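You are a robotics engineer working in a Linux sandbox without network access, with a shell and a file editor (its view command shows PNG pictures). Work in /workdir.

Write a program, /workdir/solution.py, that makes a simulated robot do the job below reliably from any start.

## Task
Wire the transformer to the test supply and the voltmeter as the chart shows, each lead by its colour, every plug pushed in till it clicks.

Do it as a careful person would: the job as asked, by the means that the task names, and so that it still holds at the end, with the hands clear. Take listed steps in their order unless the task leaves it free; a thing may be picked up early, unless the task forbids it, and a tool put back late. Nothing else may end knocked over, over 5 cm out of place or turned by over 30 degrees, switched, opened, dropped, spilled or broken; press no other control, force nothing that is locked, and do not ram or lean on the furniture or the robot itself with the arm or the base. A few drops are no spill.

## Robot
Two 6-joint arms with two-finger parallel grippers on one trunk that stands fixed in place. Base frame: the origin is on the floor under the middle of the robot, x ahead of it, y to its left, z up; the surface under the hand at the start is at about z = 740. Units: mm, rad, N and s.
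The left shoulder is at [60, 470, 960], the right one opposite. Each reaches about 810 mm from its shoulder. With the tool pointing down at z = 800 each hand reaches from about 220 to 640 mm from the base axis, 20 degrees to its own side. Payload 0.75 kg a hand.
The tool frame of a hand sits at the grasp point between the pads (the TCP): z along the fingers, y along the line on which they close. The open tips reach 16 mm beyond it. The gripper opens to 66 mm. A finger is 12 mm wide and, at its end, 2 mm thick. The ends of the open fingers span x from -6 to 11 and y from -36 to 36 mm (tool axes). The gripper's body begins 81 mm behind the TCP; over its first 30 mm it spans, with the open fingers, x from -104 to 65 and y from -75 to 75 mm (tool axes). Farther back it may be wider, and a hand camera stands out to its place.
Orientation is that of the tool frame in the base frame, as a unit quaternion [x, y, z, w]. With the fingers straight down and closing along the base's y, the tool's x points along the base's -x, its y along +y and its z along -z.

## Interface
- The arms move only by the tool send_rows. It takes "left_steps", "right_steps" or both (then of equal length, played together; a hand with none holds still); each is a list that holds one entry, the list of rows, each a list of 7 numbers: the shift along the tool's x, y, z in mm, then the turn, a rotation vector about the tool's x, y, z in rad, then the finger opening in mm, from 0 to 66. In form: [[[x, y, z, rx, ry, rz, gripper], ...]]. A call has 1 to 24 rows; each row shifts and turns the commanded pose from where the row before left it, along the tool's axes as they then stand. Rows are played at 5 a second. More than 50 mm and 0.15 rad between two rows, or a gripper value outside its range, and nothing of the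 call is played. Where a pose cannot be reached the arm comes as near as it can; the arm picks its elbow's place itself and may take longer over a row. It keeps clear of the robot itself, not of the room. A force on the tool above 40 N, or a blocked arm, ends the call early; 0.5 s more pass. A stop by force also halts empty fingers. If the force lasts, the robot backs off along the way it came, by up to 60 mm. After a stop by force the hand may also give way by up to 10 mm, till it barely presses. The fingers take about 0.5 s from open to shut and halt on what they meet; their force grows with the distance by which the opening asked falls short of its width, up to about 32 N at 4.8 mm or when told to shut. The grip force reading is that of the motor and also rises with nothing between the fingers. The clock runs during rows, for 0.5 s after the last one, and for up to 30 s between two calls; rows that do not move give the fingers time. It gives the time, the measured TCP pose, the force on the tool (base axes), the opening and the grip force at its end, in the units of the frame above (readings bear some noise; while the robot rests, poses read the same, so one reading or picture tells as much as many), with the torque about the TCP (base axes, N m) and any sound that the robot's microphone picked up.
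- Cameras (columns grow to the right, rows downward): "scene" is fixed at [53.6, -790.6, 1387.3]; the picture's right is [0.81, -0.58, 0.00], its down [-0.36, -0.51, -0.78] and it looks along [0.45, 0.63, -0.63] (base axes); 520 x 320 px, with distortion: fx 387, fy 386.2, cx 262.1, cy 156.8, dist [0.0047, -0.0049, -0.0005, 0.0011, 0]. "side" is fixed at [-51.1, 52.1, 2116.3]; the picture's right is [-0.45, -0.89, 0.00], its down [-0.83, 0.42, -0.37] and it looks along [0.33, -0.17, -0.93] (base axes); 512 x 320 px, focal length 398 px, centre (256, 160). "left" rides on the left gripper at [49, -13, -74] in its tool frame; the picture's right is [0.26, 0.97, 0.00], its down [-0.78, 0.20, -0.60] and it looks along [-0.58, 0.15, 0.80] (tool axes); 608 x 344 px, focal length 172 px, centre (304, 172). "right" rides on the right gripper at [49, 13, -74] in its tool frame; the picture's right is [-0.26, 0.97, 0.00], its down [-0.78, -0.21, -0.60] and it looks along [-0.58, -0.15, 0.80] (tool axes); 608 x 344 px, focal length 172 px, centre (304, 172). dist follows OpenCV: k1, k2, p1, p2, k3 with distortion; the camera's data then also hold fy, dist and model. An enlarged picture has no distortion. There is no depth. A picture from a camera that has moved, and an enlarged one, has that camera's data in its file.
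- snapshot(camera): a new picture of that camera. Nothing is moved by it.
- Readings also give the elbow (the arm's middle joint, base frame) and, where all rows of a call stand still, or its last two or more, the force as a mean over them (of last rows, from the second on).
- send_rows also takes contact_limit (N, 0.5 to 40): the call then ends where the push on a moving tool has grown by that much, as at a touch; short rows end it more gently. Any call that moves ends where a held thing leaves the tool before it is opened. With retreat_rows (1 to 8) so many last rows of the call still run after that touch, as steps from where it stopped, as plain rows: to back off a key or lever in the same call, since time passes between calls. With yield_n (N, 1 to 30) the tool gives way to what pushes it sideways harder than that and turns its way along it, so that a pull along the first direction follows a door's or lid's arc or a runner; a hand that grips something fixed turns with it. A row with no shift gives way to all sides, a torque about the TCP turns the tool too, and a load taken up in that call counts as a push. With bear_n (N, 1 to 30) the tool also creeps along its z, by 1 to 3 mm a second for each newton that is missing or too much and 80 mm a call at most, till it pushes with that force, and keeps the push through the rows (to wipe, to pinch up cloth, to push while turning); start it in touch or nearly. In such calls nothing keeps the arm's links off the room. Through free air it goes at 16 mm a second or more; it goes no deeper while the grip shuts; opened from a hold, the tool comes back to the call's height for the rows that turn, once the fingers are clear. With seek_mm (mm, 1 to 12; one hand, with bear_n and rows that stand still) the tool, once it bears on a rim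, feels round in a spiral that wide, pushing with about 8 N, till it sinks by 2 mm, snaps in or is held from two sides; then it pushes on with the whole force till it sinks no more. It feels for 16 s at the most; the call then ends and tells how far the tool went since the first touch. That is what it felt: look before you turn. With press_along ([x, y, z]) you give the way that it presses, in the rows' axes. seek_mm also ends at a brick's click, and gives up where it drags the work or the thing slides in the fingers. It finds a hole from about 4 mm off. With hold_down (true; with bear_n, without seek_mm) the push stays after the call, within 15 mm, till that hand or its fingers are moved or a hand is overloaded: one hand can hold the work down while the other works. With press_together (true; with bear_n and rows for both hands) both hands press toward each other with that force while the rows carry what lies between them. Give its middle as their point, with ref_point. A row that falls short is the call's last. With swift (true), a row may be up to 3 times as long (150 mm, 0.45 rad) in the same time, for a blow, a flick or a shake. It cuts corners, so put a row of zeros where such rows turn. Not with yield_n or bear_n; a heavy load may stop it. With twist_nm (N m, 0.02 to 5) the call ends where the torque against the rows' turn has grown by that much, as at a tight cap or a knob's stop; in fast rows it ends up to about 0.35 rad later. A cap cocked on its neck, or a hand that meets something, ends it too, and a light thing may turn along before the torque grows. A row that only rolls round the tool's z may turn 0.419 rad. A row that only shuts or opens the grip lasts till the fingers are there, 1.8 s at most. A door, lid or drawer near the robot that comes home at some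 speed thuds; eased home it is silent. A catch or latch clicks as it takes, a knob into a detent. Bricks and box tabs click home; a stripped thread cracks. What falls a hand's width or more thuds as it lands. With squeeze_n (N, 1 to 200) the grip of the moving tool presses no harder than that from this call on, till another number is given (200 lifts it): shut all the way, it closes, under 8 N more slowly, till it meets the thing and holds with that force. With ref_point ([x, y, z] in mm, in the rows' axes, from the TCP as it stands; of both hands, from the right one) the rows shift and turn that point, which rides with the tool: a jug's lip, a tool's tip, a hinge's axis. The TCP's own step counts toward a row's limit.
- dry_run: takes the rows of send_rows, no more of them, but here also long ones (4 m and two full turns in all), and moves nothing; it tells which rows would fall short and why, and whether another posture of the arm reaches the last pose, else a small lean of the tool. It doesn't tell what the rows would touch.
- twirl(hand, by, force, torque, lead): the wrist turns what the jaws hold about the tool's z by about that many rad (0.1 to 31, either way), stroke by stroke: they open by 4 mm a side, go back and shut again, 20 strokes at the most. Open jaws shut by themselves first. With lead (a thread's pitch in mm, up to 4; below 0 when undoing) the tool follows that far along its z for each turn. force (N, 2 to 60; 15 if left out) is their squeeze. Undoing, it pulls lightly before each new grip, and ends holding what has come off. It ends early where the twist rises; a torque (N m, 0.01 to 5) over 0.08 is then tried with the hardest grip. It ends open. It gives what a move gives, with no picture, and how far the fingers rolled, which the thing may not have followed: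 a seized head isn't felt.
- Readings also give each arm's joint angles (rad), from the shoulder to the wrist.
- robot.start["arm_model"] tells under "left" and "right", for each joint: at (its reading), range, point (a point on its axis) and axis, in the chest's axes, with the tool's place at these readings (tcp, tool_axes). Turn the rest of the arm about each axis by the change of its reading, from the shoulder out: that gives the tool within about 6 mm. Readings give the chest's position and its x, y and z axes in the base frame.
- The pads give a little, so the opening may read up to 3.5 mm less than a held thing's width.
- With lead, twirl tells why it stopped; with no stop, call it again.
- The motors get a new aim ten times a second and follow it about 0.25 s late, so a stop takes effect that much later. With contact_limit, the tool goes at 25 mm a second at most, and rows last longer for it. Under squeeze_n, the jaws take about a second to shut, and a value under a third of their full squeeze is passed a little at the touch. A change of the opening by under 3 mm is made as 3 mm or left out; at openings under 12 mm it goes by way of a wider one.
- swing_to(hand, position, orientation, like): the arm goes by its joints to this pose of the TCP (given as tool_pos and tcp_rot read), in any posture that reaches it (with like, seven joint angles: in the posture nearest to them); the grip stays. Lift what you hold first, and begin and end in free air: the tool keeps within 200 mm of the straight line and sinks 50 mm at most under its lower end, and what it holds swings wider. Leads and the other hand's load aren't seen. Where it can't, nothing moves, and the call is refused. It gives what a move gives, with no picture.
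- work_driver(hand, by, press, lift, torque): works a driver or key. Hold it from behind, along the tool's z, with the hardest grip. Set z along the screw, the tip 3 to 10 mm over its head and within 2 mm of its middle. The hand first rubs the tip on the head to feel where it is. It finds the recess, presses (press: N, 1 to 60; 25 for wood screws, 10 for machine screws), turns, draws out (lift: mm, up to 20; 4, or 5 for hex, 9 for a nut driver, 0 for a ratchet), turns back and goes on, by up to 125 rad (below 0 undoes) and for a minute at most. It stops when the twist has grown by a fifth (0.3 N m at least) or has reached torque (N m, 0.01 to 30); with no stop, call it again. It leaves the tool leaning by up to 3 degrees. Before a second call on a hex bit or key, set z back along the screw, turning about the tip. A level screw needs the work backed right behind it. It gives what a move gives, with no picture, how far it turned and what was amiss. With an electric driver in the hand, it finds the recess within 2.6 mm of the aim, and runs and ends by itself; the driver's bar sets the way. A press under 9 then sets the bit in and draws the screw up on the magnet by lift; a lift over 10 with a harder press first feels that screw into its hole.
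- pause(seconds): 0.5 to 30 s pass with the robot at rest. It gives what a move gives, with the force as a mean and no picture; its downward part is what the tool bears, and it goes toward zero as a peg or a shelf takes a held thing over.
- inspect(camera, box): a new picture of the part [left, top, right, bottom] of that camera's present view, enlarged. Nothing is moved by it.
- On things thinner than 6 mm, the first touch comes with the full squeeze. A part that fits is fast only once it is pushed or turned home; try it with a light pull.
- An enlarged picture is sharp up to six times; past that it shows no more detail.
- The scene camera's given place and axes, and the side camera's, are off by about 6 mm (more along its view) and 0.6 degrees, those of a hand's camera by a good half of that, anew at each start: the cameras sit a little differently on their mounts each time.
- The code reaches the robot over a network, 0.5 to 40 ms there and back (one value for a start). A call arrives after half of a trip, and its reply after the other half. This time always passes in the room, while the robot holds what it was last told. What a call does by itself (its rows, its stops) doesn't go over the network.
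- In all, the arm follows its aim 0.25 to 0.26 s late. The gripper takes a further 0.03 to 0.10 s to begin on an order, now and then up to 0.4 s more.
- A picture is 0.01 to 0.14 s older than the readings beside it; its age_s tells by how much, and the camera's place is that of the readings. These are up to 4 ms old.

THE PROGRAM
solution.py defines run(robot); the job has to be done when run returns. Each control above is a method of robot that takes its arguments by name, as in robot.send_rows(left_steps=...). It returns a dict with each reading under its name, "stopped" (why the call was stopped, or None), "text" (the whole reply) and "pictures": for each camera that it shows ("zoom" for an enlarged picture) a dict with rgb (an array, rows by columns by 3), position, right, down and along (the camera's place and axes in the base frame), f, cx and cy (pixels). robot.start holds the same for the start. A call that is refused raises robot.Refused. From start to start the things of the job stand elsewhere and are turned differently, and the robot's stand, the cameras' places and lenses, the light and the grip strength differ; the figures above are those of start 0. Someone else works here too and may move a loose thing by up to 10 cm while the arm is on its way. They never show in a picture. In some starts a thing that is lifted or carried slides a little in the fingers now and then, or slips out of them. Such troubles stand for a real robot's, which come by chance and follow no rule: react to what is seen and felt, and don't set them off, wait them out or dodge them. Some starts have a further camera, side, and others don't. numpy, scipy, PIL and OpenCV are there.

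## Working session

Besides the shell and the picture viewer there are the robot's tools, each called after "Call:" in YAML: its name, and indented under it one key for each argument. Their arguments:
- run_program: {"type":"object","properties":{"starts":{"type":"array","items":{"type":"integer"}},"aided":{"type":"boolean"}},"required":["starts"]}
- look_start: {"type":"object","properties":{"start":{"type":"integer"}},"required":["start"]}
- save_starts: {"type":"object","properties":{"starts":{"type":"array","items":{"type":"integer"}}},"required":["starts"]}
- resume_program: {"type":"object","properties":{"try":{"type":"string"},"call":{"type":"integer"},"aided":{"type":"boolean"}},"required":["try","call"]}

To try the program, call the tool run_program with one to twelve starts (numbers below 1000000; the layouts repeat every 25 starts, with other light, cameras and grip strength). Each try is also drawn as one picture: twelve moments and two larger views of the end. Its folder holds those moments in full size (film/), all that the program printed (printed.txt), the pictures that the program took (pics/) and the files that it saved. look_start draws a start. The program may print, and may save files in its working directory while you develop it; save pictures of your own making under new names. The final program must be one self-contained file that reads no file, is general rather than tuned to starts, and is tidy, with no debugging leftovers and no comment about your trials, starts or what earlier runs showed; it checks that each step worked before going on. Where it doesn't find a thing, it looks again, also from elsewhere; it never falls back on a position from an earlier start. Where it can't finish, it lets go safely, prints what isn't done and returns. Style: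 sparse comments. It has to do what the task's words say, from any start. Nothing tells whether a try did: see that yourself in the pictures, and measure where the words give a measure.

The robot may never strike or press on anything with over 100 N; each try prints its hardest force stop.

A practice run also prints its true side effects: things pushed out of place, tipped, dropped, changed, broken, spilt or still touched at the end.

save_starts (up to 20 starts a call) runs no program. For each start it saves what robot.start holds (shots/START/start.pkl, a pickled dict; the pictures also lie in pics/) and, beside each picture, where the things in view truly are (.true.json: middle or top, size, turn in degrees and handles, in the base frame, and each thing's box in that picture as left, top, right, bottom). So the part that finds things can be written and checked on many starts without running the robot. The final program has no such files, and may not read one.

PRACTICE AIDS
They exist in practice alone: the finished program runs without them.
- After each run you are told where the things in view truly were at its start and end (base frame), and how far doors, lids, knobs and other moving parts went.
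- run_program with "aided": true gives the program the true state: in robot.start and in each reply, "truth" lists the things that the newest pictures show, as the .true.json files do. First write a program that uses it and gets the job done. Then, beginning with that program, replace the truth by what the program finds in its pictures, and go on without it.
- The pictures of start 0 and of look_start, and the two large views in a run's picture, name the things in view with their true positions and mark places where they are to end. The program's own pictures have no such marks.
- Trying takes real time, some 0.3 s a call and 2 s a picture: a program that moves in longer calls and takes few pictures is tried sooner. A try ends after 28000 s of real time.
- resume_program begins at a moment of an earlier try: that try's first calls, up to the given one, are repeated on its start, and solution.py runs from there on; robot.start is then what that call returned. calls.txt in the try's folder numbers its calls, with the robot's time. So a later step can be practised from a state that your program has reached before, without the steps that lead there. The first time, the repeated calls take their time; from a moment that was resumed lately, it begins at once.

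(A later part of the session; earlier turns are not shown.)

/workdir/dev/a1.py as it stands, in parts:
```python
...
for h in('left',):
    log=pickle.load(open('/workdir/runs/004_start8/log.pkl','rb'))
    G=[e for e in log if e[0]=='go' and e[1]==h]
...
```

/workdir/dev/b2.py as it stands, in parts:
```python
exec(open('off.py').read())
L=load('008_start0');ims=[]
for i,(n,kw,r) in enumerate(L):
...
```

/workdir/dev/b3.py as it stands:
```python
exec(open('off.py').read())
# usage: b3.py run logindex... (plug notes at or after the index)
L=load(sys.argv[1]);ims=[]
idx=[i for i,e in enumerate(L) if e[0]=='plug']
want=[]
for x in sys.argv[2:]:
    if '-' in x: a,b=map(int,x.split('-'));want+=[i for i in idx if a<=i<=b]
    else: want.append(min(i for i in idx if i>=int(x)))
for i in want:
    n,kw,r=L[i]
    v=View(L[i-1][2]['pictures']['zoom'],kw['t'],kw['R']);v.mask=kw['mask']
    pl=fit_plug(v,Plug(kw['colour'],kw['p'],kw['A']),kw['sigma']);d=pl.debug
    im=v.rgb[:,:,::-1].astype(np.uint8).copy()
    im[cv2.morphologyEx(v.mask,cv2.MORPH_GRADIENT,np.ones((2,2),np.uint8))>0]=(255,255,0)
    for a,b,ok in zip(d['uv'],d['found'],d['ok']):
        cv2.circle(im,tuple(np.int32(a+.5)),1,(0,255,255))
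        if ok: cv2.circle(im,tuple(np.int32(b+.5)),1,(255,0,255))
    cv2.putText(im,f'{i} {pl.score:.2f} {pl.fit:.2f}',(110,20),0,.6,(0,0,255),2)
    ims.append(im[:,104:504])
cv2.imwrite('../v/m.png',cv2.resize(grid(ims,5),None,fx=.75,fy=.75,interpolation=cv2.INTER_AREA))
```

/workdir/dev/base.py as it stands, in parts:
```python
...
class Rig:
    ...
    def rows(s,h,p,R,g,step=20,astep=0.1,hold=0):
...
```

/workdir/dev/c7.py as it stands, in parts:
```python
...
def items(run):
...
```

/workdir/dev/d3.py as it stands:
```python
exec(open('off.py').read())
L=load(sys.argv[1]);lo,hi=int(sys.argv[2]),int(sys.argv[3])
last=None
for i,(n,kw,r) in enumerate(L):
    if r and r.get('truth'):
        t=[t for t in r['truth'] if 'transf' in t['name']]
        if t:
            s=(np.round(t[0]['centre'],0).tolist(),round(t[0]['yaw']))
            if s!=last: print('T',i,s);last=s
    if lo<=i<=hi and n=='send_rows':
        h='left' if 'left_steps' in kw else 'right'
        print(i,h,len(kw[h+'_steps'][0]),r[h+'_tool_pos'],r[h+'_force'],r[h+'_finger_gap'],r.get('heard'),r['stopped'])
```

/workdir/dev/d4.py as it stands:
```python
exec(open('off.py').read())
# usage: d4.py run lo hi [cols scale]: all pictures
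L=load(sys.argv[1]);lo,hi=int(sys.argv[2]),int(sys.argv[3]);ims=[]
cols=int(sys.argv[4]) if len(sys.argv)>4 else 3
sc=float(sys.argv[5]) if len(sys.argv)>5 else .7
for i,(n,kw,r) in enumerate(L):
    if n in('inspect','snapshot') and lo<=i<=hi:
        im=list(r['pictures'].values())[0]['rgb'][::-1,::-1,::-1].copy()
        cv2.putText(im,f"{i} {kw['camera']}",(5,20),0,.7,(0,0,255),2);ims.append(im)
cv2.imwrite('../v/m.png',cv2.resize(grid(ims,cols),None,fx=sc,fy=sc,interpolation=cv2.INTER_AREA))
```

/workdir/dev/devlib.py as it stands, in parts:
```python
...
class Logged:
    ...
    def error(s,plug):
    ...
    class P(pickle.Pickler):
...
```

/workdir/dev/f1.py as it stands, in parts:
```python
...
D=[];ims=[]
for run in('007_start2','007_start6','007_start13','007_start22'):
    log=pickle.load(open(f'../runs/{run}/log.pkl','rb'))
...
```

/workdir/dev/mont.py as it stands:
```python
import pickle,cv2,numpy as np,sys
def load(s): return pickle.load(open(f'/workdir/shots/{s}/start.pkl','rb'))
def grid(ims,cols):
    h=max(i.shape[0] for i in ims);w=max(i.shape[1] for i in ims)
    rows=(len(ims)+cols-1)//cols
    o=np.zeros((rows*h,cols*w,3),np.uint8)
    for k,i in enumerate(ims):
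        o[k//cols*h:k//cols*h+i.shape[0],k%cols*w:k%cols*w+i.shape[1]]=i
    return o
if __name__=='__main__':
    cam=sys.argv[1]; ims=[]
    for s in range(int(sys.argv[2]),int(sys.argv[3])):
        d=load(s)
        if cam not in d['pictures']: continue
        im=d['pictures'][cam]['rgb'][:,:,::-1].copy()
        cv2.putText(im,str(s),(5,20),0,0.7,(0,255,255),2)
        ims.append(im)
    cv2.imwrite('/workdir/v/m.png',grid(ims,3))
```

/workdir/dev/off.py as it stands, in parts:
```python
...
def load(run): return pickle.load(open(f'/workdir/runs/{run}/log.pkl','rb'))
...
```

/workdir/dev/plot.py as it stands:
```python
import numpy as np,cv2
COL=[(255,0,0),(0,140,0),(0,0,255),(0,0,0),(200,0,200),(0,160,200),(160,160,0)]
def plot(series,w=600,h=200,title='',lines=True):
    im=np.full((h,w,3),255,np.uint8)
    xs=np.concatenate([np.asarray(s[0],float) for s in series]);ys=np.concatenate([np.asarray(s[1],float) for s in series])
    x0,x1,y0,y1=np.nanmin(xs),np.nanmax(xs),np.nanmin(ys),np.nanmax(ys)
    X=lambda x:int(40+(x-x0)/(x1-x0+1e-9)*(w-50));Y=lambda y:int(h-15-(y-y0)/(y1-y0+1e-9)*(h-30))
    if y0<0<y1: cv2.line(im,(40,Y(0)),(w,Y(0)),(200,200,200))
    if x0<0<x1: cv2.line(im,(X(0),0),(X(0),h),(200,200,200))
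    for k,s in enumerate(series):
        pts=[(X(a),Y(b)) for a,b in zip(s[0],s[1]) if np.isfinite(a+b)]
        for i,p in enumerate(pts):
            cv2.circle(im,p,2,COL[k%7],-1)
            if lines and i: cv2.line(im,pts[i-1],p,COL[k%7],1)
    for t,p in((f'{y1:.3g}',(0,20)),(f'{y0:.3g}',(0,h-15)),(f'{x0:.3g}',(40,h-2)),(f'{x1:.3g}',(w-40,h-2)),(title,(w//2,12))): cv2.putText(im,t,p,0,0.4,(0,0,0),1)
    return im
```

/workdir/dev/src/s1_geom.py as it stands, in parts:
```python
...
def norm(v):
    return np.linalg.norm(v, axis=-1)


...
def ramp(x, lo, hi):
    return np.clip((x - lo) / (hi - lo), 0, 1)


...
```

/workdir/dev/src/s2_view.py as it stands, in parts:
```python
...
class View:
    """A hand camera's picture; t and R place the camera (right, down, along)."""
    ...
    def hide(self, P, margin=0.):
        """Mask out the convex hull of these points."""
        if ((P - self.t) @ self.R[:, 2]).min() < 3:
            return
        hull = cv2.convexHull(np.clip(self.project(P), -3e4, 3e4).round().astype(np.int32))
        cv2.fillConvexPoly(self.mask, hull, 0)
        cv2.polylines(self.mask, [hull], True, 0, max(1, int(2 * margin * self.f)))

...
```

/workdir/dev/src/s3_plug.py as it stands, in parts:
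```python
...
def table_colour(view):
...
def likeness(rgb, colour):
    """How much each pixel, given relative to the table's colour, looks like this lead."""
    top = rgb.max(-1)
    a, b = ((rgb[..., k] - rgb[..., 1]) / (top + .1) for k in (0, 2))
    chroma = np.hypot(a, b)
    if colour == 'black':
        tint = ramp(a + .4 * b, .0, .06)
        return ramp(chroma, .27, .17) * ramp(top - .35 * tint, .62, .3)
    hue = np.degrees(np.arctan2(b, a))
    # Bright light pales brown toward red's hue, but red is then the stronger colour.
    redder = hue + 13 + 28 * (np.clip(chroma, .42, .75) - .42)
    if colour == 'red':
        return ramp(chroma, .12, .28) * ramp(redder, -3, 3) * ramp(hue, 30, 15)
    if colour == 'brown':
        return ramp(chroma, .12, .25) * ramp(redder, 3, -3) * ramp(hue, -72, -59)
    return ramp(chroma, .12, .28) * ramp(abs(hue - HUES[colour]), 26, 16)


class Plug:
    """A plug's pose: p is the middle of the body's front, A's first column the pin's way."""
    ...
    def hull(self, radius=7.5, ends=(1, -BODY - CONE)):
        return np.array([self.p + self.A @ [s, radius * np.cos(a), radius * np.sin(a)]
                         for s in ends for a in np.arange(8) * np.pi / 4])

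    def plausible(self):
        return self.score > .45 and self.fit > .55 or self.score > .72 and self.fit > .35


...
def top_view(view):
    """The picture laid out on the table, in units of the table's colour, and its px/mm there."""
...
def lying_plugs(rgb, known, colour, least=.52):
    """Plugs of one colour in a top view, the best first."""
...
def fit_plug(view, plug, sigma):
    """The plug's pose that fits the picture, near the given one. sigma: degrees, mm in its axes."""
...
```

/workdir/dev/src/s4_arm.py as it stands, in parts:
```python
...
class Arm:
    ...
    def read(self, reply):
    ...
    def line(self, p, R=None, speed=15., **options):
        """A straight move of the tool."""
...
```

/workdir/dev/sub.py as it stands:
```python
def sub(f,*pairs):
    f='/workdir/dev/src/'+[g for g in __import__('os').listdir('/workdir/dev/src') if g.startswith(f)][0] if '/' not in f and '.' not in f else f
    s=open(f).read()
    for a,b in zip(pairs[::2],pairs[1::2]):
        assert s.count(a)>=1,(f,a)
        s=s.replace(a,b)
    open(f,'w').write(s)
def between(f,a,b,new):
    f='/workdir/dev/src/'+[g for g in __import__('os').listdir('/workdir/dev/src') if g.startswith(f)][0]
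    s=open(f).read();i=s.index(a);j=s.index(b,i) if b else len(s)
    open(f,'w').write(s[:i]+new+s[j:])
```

View /workdir/v/m.png

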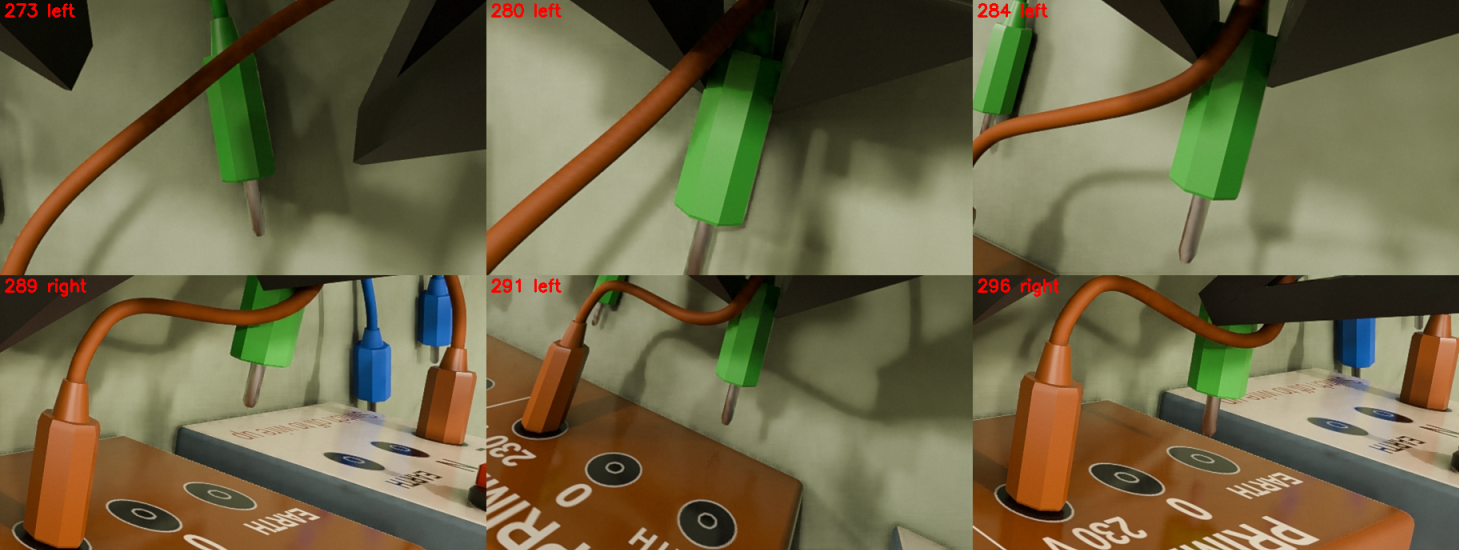

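```bash
cd /workdir/dev; for r in 022_start26 022_start28 022_start31 023_start4 023_start10; do echo $r; python d3.py $r 0 0; done; python d3.py 023_start24 1786 1795 | grep -v '^T' | cut -c1-100;  python d3.py 023_start24 2460 2482 | grep -v '^T'| cut -c1-100; echo; python d3.py 023_start4 366 378 | cut -c1-100;  python d3.py 023_start4 647 654 | cut -c1-100; python d4.py 023_start10 830 905 4 .6
```

```text
022_start26
T 0 ([587.0, -50.0, 792.0], -90)
022_start28
T 0 ([587.0, 50.0, 792.0], -90)
022_start31
T 0 ([587.0, 50.0, 792.0], -90)
023_start4
T 0 ([587.0, -50.0, 792.0], -90)
023_start10
T 0 ([587.0, -50.0, 792.0], -90)
1788 right 1 [469.8, -161.7, 791.0] [-26.6, -16.8, 9.8] 12.0 None None
1789 right 3 [471.2, -161.0, 785.6] [-35.3, -18.2, 6.2] 12.0 None None
1790 right 3 [475.3, -162.2, 786.1] [-20.6, -0.9, -6.6] 11.7 None None
1791 right 3 [478.3, -164.3, 788.3] [-21.7, -3.6, -13.8] 11.7 None None
1792 right 1 [479.4, -164.6, 788.8] [-18.3, -2.0, -15.8] 11.7 None None
1793 right 4 [466.7, -156.2, 808.0] [13.2, 12.8, -7.2] 11.7 None None
2460 right 1 [482.0, -153.0, 793.5] [-24.0, -6.1, 0.0] 11.7 None None
2462 right 1 [481.9, -152.5, 793.5] [-22.1, -8.4, 0.5] 11.7 None None
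2464 right 1 [482.5, -152.7, 793.7] [-21.5, -5.1, 0.3] 11.7 None None
2466 right 1 [484.9, -153.6, 793.8] [-19.2, 1.8, -0.1] 11.7 None None
2468 right 1 [485.0, -153.5, 793.6] [-23.8, -1.6, 1.0] 11.7 None None
2470 right 1 [486.0, -153.8, 793.9] [-29.0, -12.9, -3.6] 11.7 None None
2472 right 1 [486.4, -153.9, 793.9] [-26.4, -3.1, 3.0] 11.7 None None
2474 right 1 [489.9, -155.9, 794.4] [-27.8, -5.0, 2.9] 11.7 None None
2476 right 1 [491.2, -155.8, 793.9] [-35.2, -11.0, 7.4] 11.7 None None
2478 right 1 [493.1, -156.2, 794.0] [-26.3, -4.9, 5.6] 11.7 None None
2480 right 1 [494.6, -156.8, 793.8] [-27.1, -6.2, 5.2] 11.7 None None
2482 right 1 [494.3, -157.0, 793.7] [-6.8, -7.7, -0.2] 11.7 None None

T 0 ([587.0, -50.0, 792.0], -90)
366 left 3 [433.2, -40.6, 768.8] [-5.7, 9.5, 6.9] 26.0 None None
367 left 1 [433.6, -41.2, 760.3] [-6.3, 13.1, 7.4] 26.0 None None
368 left 1 [432.3, -41.6, 758.5] [2.5, -3.8, 5.6] 26.2 None None
369 left 3 [433.6, -40.4, 758.5] [-3.9, 6.0, 6.6] 12.0 None None
372 left 5 [432.0, -34.0, 796.3] [5.8, -7.3, -12.2] 12.0 None None
373 left 15 [417.3, -18.7, 804.8] [-3.6, 2.7, 0.9] 12.0 None stopped in row 5 (left hand): the force
374 left 8 [411.7, 83.7, 834.9] [14.8, -32.2, -13.6] 12.0 None None
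377 left 4 [435.1, 90.1, 818.7] [-6.7, 0.8, 1.8] 12.0 None None
378 right 15 [433.4, -44.8, 831.1] [-7.4, -7.0, 5.4] 66.0 None None
T 0 ([587.0, -50.0, 792.0], -90)
649 left 4 [445.3, 151.8, 791.5] [-1.3, 1.8, 15.0] 25.8 None None
650 left 4 [445.5, 151.3, 786.4] [-9.0, 10.8, 29.7] 26.0 None None
651 left 4 [439.3, 154.0, 765.7] [4.5, -7.3, -13.1] 26.0 None stopped in row 4 (left hand): the forc
652 left 1 [442.3, 157.8, 766.1] [-3.7, -0.4, 0.8] 26.0 None None
653 left 3 [442.8, 158.7, 766.1] [-1.1, 0.0, 1.5] 2.2 None None
654 left 3 [443.6, 158.4, 766.8] [-1.9, -2.8, 1.7] 25.8 None None
```

View /workdir/v/m.png

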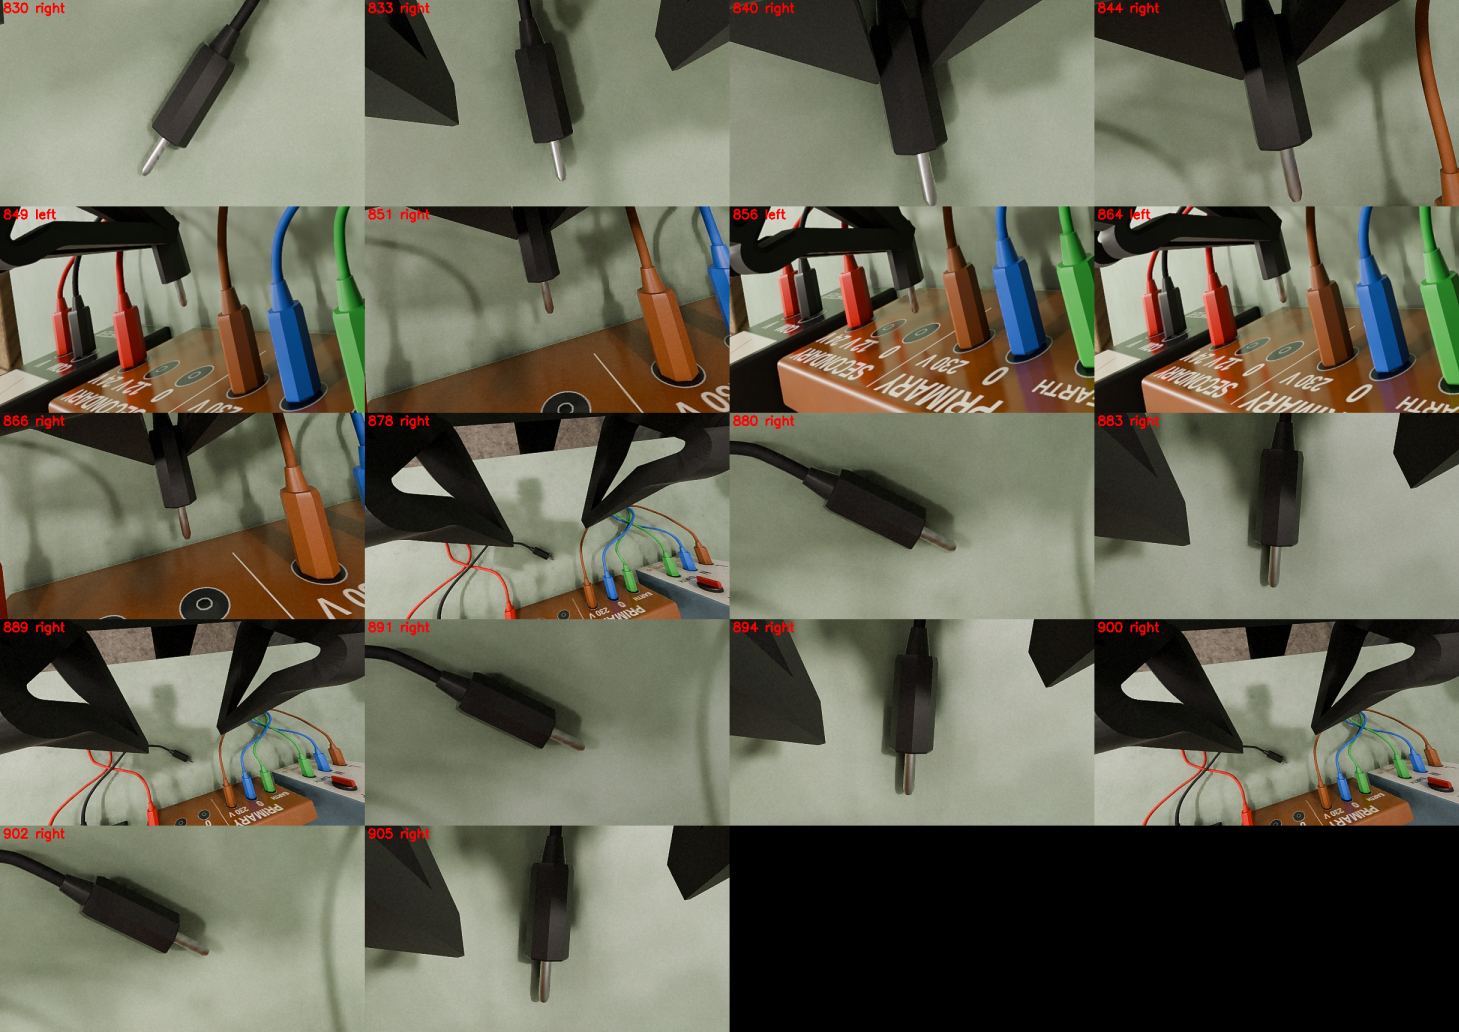

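```bash
cd /workdir/dev; grep -n -A28 "^black \[-125" ../runs/023_start10/printed.txt | cut -c1-150 | grep -v near; grep -B2 "not where" ../runs/023_start10/printed.txt | cut -c1-150; python d4.py 023_start4 346 392 4 .6; cp ../v/m.png ../v/a.png; python d4.py 023_start4 628 690 4 .6; python - <<'E'
import cv2,numpy as np
a,b=cv2.imread('../v/a.png'),cv2.imread('../v/m.png');cv2.imwrite('../v/m.png',np.vstack([a,b]))
E
```

```text
154:black [-125. -301.    6.] -47 -> secondary 0 ('right', 30, 0) t 513.0 832
155-  see black 0.91 [-125.1 -302.6    7. ] -47 0.67 0.79 E[-0.3  0.1  1. ] y-0 p1/0
156-  down [-0.2  0.4  0.2] [-10.3  -7.8   9.8]
157-  held [35.1  0.7 30.7] ax 30.1 1.1 0.66 0.70 E[-0.2  0.1  0.7] y0 p0/0 841
158-  held [36.   1.1 28.9] ax 26.3 1.7 0.78 0.98 E[-0.6  0.3  0.4] y-1 p4/0 845
159-  sight left True 295 352 [-1.1 -0.  -0.3]
160-  held [34.8  1.1 30.5] ax 30.3 1.6 0.51 0.93 E[-2.  -0.2  0.8] y-1 p-4/4 850
161-  sight right True 81 82 [ 0.2 -0.2  0. ]
162-  held [35.   1.1 30.5] ax 30.3 1.3 0.67 0.92 E[-1.9 -0.4  0.8] y-1 p-4/4 852
163-  sight left False 52 204 [0. 0. 0.]
164-  held [30.6  1.  29.8] ax 30.3 1.3 0.51 0.89 E[-5.7 -0.6 -1.6] y-0 p0/0 857
169-  sight left False 47 200 [0. 0. 0.]
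170-  held [29.2  1.  30. ] ax 30.7 1.2 0.46 0.86 E[-6.4 -0.3 -2.4] y-1 p-1/0 865
171-  sight right True 110 111 [-0.5 -0.3  0.2]
172-  held [29.3  0.3 29.9] ax 30.6 1.1 0.30 0.41 E[-6.4  0.2 -2.2] y-0 p-1/0 867
173-TROUBLE the plug does not lie in the fingers as it should 868
174-  see black 0.81 [-81.2 -33.3   5.1] 51 0.69 0.57 E[-0.4  1.  -1.9] y0 p2/2
175-black [-81. -33.   5.] 51 -> secondary 0 ('right', 30, 16) t 554.1 882
176-  see black 0.69 [-82.5 -34.1   5.5] 45 0.63 0.42 E[-1.7  0.3 -1.5] y-6 p3/2
177-TROUBLE the black plug is not where it was 885
178-  see black 0.75 [-81.6 -33.2   4.3] 51 0.69 0.65 E[-0.7  1.2 -2.7] y-0 p2/2
179-black [-82. -33.   4.] 51 -> secondary 0 ('right', 30, 16) t 565.1 893
180-  see black 0.69 [-82.1 -34.2   4.8] 43 0.61 0.41 E[-1.2  0.2 -2.2] y-8 p3/2
181-TROUBLE the black plug is not where it was 896
182-  see black 0.73 [-81.6 -33.5   4.1] 51 0.69 0.60 E[-0.7  0.8 -2.9] y-0 p2/2
black [-81. -33.   5.] 51 -> secondary 0 ('right', 30, 16) t 554.1 882
  see black 0.69 [-82.5 -34.1   5.5] 45 0.63 0.42 E[-1.7  0.3 -1.5] y-6 p3/2
TROUBLE the black plug is not where it was 885
--
black [-82. -33.   4.] 51 -> secondary 0 ('right', 30, 16) t 565.1 893
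  see black 0.69 [-82.1 -34.2   4.8] 43 0.61 0.41 E[-1.2  0.2 -2.2] y-8 p3/2
TROUBLE the black plug is not where it was 896
```

View /workdir/v/m.png

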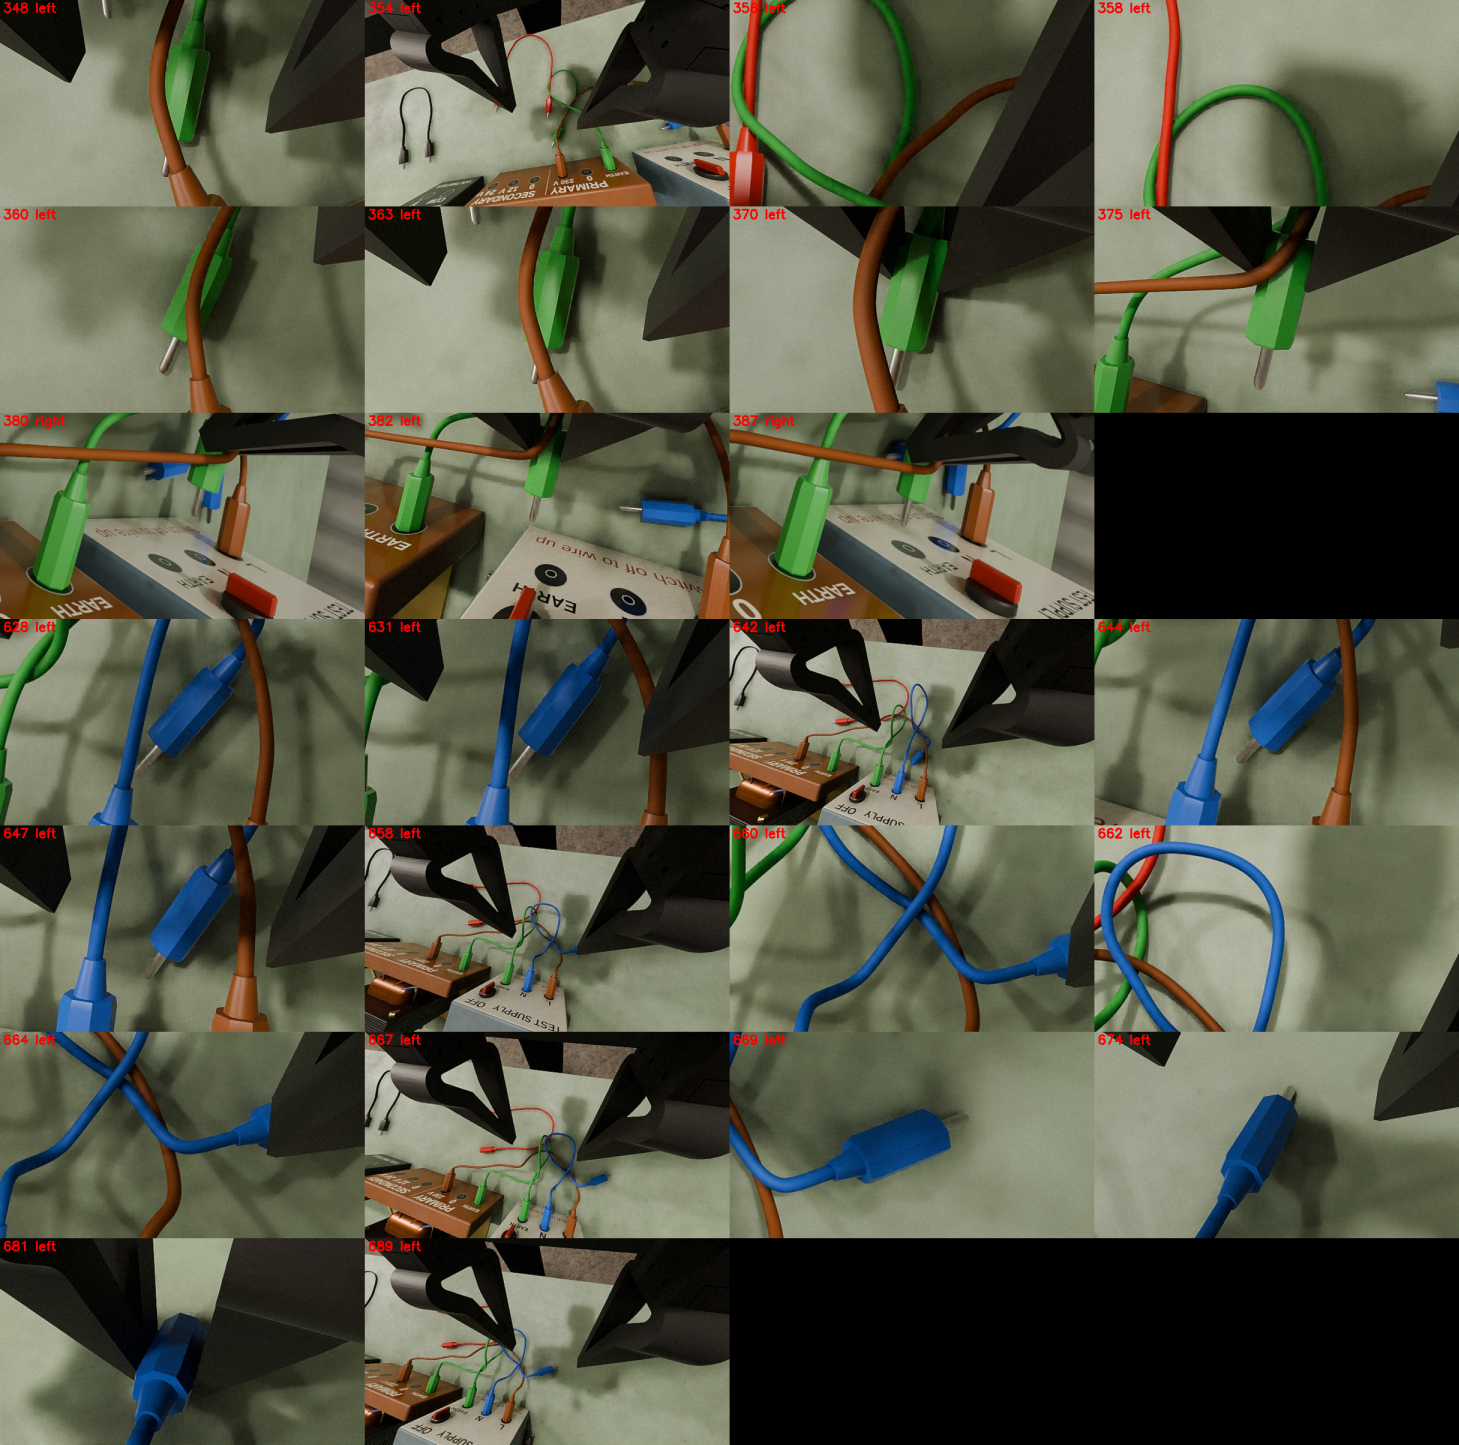

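```bash
cd /workdir/dev; python - <<'E'
exec(open('off.py').read())
L=load('023_start10')
for i in range(846,868):
    n,kw,r=L[i]
    if r: print(i,n,[k for k in kw if 'steps' in k or k=='camera'],r.get('left_tool_pos'),r.get('left_force'),r.get('right_tool_pos'),r.get('right_force'))
E
```

```text
846 send_rows ['right_steps'] [287.1, 397.7, 997.2] [5.8, -3.0, -0.2] [439.2, -65.4, 799.4] [-9.9, -14.1, 3.1]
847 send_rows ['left_steps'] [447.9, 110.6, 826.0] [-8.4, 5.7, 7.8] [440.1, -65.4, 799.4] [-7.3, -7.9, 3.8]
849 inspect ['camera'] None None None None
851 inspect ['camera'] None None None None
853 send_rows ['right_steps'] [449.1, 109.8, 826.2] [-7.6, 5.4, 7.7] [445.2, -68.5, 795.4] [1.9, 3.1, 5.7]
854 send_rows ['right_steps'] [449.4, 109.6, 826.4] [-7.1, 5.7, 7.0] [455.5, -65.1, 798.2] [-11.0, -12.7, 4.3]
855 send_rows ['right_steps'] [449.6, 109.5, 826.5] [-6.9, 4.6, 6.3] [461.3, -67.5, 797.2] [-11.1, -13.4, 4.3]
856 inspect ['camera'] None None None None
858 send_rows ['right_steps'] [449.7, 109.6, 826.6] [-5.8, 4.6, 6.7] [471.2, -67.0, 798.5] [-12.0, -14.9, 4.3]
859 send_rows ['right_steps'] [449.9, 109.6, 826.6] [-5.6, 4.8, 6.6] [471.0, -67.6, 796.5] [9.5, 15.7, -4.3]
860 send_rows ['right_steps'] [450.0, 109.5, 826.7] [-5.7, 3.5, 6.2] [471.3, -67.4, 797.2] [-2.2, -1.2, -8.0]
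861 send_rows ['right_steps'] [450.1, 109.4, 826.7] [-5.1, 3.8, 6.3] [473.3, -66.4, 797.9] [-12.3, -14.1, 3.9]
862 send_rows ['right_steps'] [450.2, 109.4, 826.8] [-5.7, 3.8, 5.5] [473.4, -66.5, 797.5] [8.9, 15.4, -3.5]
863 send_rows ['right_steps'] [450.6, 109.1, 827.0] [-4.4, 2.9, 6.3] [449.6, -67.3, 792.3] [12.4, 14.5, -8.2]
864 inspect ['camera'] None None None None
866 inspect ['camera'] None None None None
```

```bash
cd /workdir/dev; python d4.py 023_start4 78 112 4 .6; grep -n -B2 -A8 "^blue \[-56" ../runs/023_start4/printed.txt | cut -c1-120; python - <<'E'
exec(open('off.py').read())
L=load('023_start10')
p=L[856][2]['pictures']['zoom'];print({k:v for k,v in p.items() if k!='rgb'}); print(L[856][2].keys())
E
```

```text
135-  push True [-1.2 -9.6 -3.8] 619 0:0.9,0.6,0.4,8 0:1.9,0.2,0.1,15 0:2.9,0.4,-0.2,19 0:4.1,0.4,-0.1,20 0:5.3,0.4,0.1,
136-  see blue 0.92 [-55.7 223.3   8.4] -28 0.98 0.84 E[ 0.1 -1.1  1.4] y-180 p3/0
137:blue [-56. 223.   8.] -28 -> primary 0 ('left', 30, 24) t 362.7 630
138-  see blue 0.98 [-56.4 225.1   9.9] -28 0.97 0.84 E[-0.5  0.7  2.9] y-180 p2/0
139-  down [ 2.6 -0.4  7.4] [-1.8  5.  15.1]
140-TROUBLE the fingers shut to 0.0 mm, not on the blue plug 638
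141-  see blue 0.90 [-46.6 235.9   7. ] -31 0.87 0.88 E[ 0.2 -0.5 -2. ] y-165 p-8/13
142-blue [-47. 236.   7.] -31 -> primary 0 ('left', 35, 24) t 374.7 646
143-  see blue 0.87 [-47.6 236.2   8.6] -30 0.88 0.81 E[-0.8 -0.2 -0.3] y-164 p-9/13
144-  STOP 651 stopped in row 4 (left hand): the force on the tool passed its limit at 40 N (the readings are from after
145-  down [ 2.8 -1.2  8.7] [-3.7 -0.4  0.8]
{'position': array([457.9, 169.3, 893.6]), 'right': array([-0.21, -0.72,  0.66]), 'down': array([-0.97,  0.25, -0.04]), 'along': array([-0.13, -0.65, -0.75]), 'f': 745.9, 'cx': 34.7, 'cy': 591.1, 'age_s': 0.016}
dict_keys(['stopped', 'text', '4.34 times; it has an f, cx and cy of its own', 'truth', 'pictures'])
```

View /workdir/v/m.png

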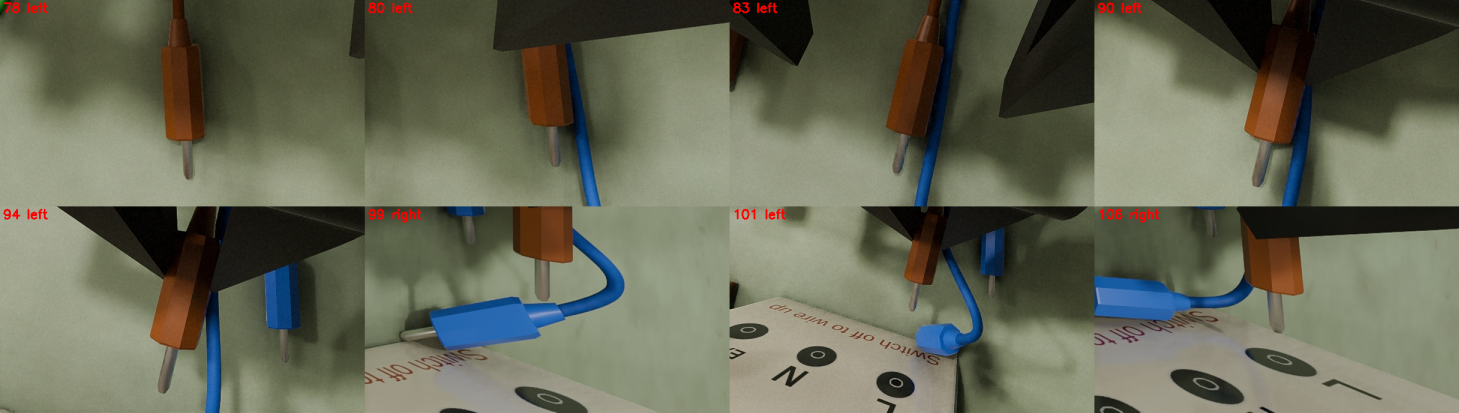

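```bash
cd /workdir/dev; python - <<'E'
exec(open('off.py').read())
L=load('023_start10')
p=L[856][2]['pictures']['zoom'];print(p['right'].tolist(),p['position'].tolist())
E
python b3.py 023_start10 833 840 866 880 883 894 905; cp ../v/m.png ../v/a.png; python - <<'E'
exec(open('off.py').read())
L=load('023_start10');ims=[]
for i in (834,841,867,881,884):
    n,kw,r=L[i]
    v=View(L[i-1][2]['pictures']['zoom'],kw['t'],kw['R']);v.mask=kw['mask']
    rgb=v.rgb/table_colour(v);like=likeness(cv2.GaussianBlur(rgb,(0,0),.8),'black')
    ims.append(np.uint8(np.dstack([like*255]*3))[:,104:504]);print(table_colour(v))
b=cv2.resize(grid(ims,5),None,fx=.75,fy=.75);cv2.imwrite('../v/m.png',np.vstack([cv2.imread('../v/a.png'),b]))
E
```

```text
[-0.2119, -0.7188, 0.6621] [457.9, 169.3, 893.6]
[145.4  151.91 128.72]
[143.86 149.5  128.39]
[129.34 134.84 110.75]
[134.59 141.4  116.67]
[156.26 160.19 142.71]
```

View /workdir/v/m.png

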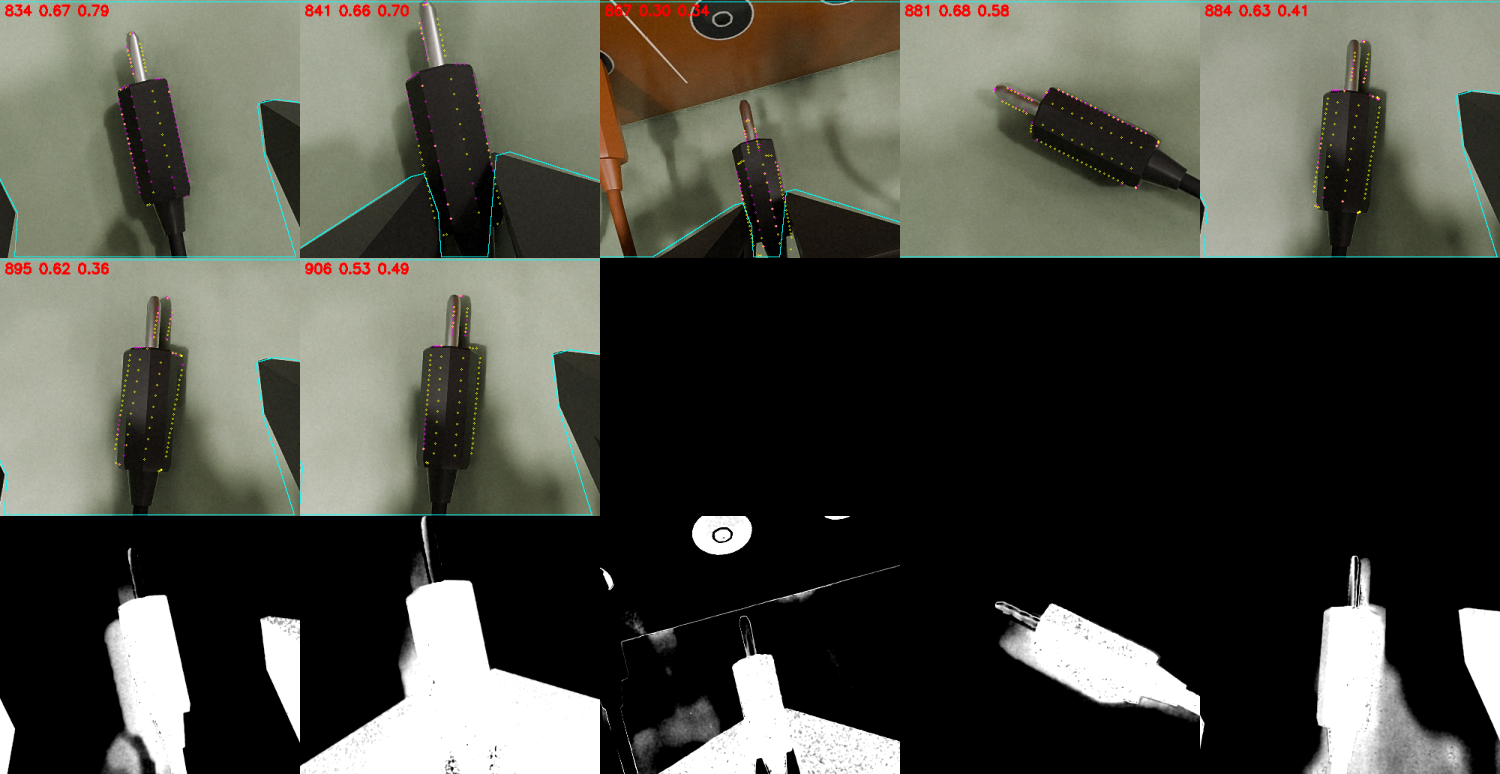

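```bash
cd /workdir/dev; cat > d5.py <<'E'
exec(open('off.py').read())
ims=[]
for run in ['022_start26','022_start28','022_start31','023_start4','023_start10','023_start24','007_start13','007_start2','007_start22','007_start6','008_start0','004_start8']:
    try: L=load(run)
    except Exception as e: print(run,e);continue
    A,B=[],[]
    for i,(n,kw,r) in enumerate(L):
        if n=='plug' and kw.get('colour')=='black' and 'sigma' in kw and kw['sigma'][2]==8 and len(A)<8:
            v=View(L[i-1][2]['pictures']['zoom'],kw['t'],kw['R']);v.mask=kw['mask']
            pl=fit_plug(v,Plug('black',kw['p'],kw['A']),kw['sigma'])
            if pl.fit<.55 or pl.score<.5: continue
            rgb=cv2.GaussianBlur(v.rgb/table_colour(v),(0,0),1.5);top=rgb.max(-1)
            tint=np.log((rgb[...,0]+.02)/(rgb[...,1]+.02))+np.log((rgb[...,2]+.02)/(rgb[...,1]+.02))*.6
            m0=v.mask.copy();v.mask=np.ones_like(m0);v.hide(pl.hull(4.5,(-3,-27)));ins=(v.mask==0)&(m0>0)
            v.mask=m0.copy();v.hide(pl.hull(9.5,(16,-90)));out=(v.mask>0)&(top<.7)
            v.mask=m0.copy();v.hide(pl.hull(22,(16,-40)));out&=v.mask==0
            A.append(np.c_[top[ins],tint[ins]]);B.append(np.c_[top[out],tint[out]])
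    if not A: continue
    im=np.zeros((200,240,3),np.float32)
    for P,c in((np.vstack(A),2),(np.vstack(B),1)):
        h=np.histogram2d(-P[:,1],P[:,0],[200,240],[[-.35,.25],[0,.8]])[0];im[...,c]=np.log1p(h)/np.log1p(h.max()+1)
    im=np.uint8(im*255);cv2.line(im,(0,117),(240,117),(255,0,0));cv2.putText(im,run,(3,195),0,.5,(255,255,255))
    for x in (.2,.4,.6): cv2.line(im,(int(x*300),0),(int(x*300),200),(120,0,0))
    cv2.line(im,(0,83),(240,83),(120,0,0))
    ims.append(im)
cv2.imwrite('../v/m.png',grid(ims,5))
E
python d5.py
```

```text
Traceback (most recent call last):
  File "/workdir/dev/d5.py", line 7, in <module>
    for i,(n,kw,r) in enumerate(L):
          ^^^^^^^^
ValueError: not enough values to unpack (expected 3, got 2)
```

View /workdir/v/m.png

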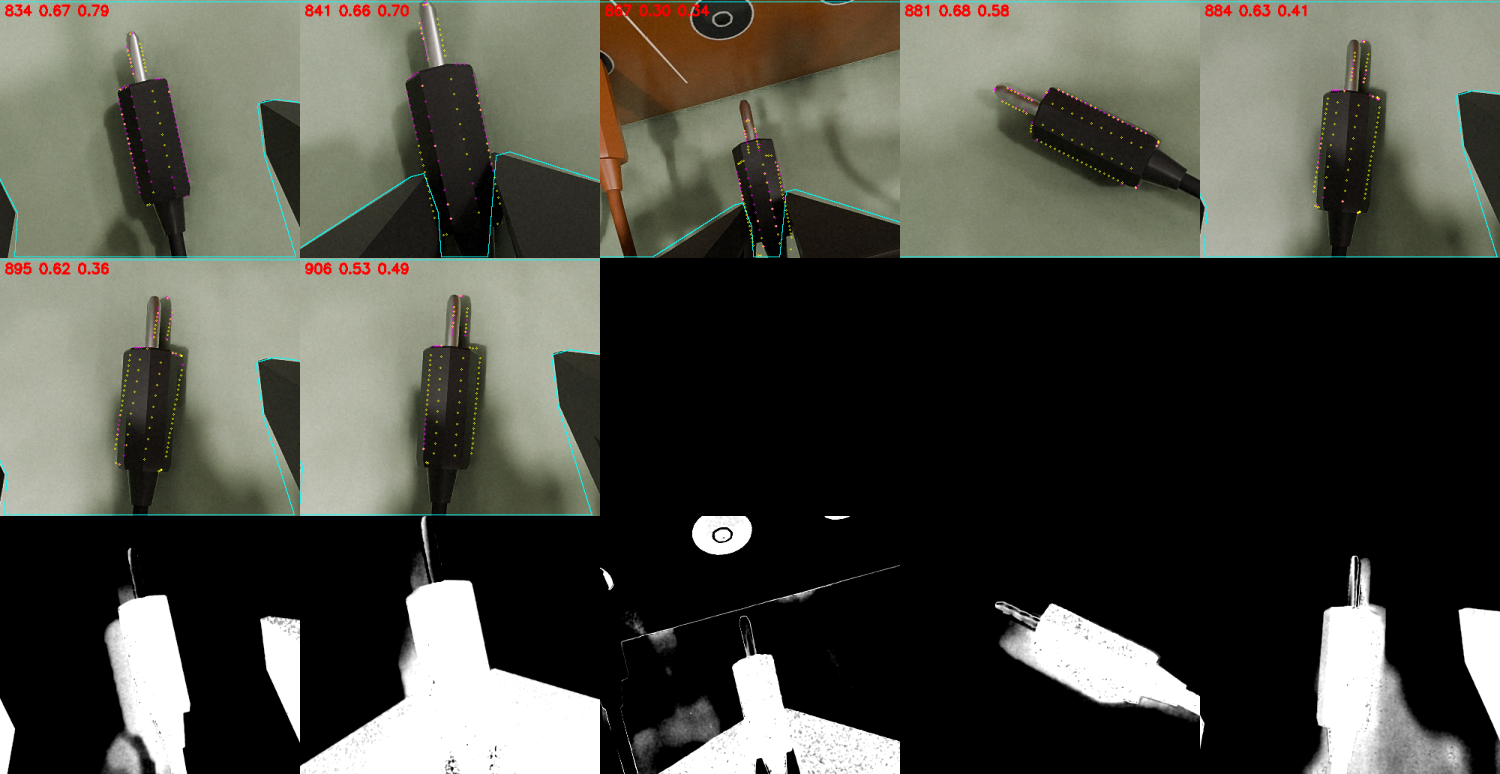

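```bash
cd /workdir/dev; sed -i "s/for i,(n,kw,r) in enumerate(L):/for i,(n,kw,*_) in enumerate(L):/; s/if n=='plug' and kw.get/if n=='plug' and isinstance(kw,dict) and 't' in kw and kw.get/" d5.py; python d5.py && echo ok
```

```text
ok
```

View /workdir/v/m.png

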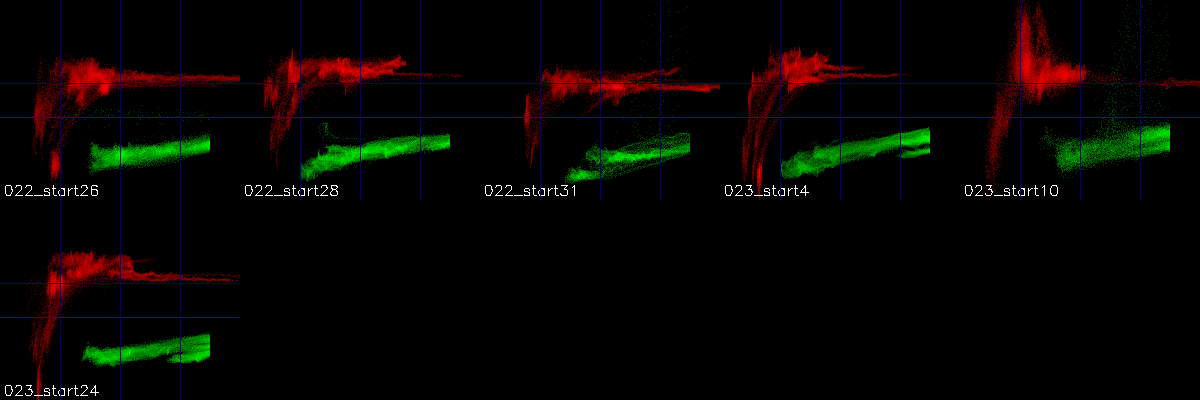

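```bash
cd /workdir/dev; cat > d6.py <<'E'
exec(open('off.py').read())
exec(open('devlib.py').read().split('def freeze')[0])
colour=sys.argv[1];rows=[];det=[]
for run in sys.argv[2:] or ['022_start26','022_start28','022_start31','023_start4','023_start10','023_start24']:
    L=load(run);lg=Logged.__new__(Logged);lg.truth0=L[0][2]['truth']
    for i,(n,kw,r) in enumerate(L[:1400]):
        if r and r.get('truth'): lg.truth=r['truth']
        if n=='plug' and kw['colour']==colour:
            v=View(L[i-1][2]['pictures']['zoom'],kw['t'],kw['R']);v.mask=kw['mask']
            pl=fit_plug(v,Plug(colour,kw['p'],kw['A']),kw['sigma']);e=lg.error(pl)
            import re
            x=[float(a) for a in re.findall(r'-?\d+\.?\d*',e)] if e else [99]*6
            rows.append((run,i,kw['sigma'][2]==8,pl.score,pl.fit,pl.plausible(),*x))
        if n=='scan':
            v=View(list(L[i-1][2]['pictures'].values())[0],kw['t'],kw['R']);v.mask=kw['mask']
            rgb,detail=top_view(v)
            for g in lying_plugs(rgb,detail>.4,colour):
                e=lg.error(g);x=[float(a) for a in re.findall(r'-?\d+\.?\d*',e)] if e and 're' in globals() else [99]*6
                det.append((g.score,norm(np.array(x[:2]))<9))
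R=np.array([r[2:] for r in rows],float)
for name,k in(('lying',R[:,0]==1),('held',R[:,0]==0)):
    k=k&(abs(R[:,4:6]).max(1)<12);S=R[k]
    print(name,len(S),'plaus',S[:,3].mean().round(2),'score',np.percentile(S[:,1],[0,10,50]),'fit',np.percentile(S[:,2],[0,10,50]),'|yaw|',np.percentile(abs(S[:,7]),[50,90,100]),'y sd',S[:,5].std().round(2))
print('false plaus',[(r[0],r[1]) for r in rows if r[5] and max(abs(r[6]),abs(r[7]))>12])
D=np.array(det);print('det true',(D[:,1]==1).sum(),np.percentile(D[D[:,1]==1,0],[0,10,50]),'false',(D[:,1]==0).sum(),np.sort(D[D[:,1]==0,0])[-5:])
E
sed -i '1a import re' d6.py; python d6.py black; python - <<'E'
from sub import *
sub('s3','''        tint = ramp(a + .4 * b, .0, .06)
        return ramp(chroma, .27, .17) * ramp(top - .35 * tint, .62, .3)
''','''        # Shadows keep the table's tint; the plug does not, save on its darkest facets.
        tint = a + .6 * b + .25 * ramp(top, .27, .14)
        return ramp(chroma, .27, .17) * ramp(tint, -.045, .025) * ramp(top - .3 * ramp(tint, 0, .08), .7, .35)
''')
E
python d6.py black
```

```text
Traceback (most recent call last):
  File "/workdir/dev/d6.py", line 10, in <module>
    v=View(L[i-1][2]['pictures']['zoom'],kw['t'],kw['R']);v.mask=kw['mask']
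           ~~~~~~~~~^^^^^^^^^^^^
TypeError: 'NoneType' object is not subscriptable
Traceback (most recent call last):
  File "/workdir/dev/d6.py", line 10, in <module>
    v=View(L[i-1][2]['pictures']['zoom'],kw['t'],kw['R']);v.mask=kw['mask']
           ~~~~~~~~~^^^^^^^^^^^^
TypeError: 'NoneType' object is not subscriptable
```

```bash
cd /workdir/dev; sed -i "s/if n=='plug' and kw\['colour'\]==colour:/if n=='plug' and kw['colour']==colour and L[i-1][2]:/" d6.py; python d6.py black; cp src/s3_plug.py /tmp/new.py; python - <<'E'
from sub import *
sub('s3','''        tint = a + .6 * b + .25 * ramp(top, .27, .14)
        return ramp(chroma, .27, .17) * ramp(tint, -.045, .025) * ramp(top - .3 * ramp(tint, 0, .08), .7, .35)
''','''        tint = ramp(a + .4 * b, .0, .06)
        return ramp(chroma, .27, .17) * ramp(top - .35 * tint, .62, .3)
''')
E
echo OLD; python d6.py black; cp /tmp/new.py src/s3_plug.py
```

```text
lying 50 plaus 0.96 score [0.57 0.7  0.89] fit [0.32 0.38 0.78] |yaw| [ 1.  4. 11.] y sd 0.89
held 75 plaus 0.61 score [0.3  0.41 0.51] fit [0.34 0.82 0.92] |yaw| [0. 1. 2.] y sd 0.53
false plaus []
det true 93 [0.52 0.67 0.85] false 249 [0.82 0.83 0.83 0.84 0.85]
OLD
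lying 50 plaus 0.8 score [0.51 0.58 0.7 ] fit [0.23 0.4  0.75] |yaw| [ 0.5  3.1 14. ] y sd 1.08
held 75 plaus 0.61 score [0.3  0.35 0.5 ] fit [0.34 0.82 0.92] |yaw| [1. 1. 2.] y sd 0.53
false plaus []
det true 99 [0.53 0.6  0.74] false 391 [0.74 0.75 0.75 0.78 0.78]
```

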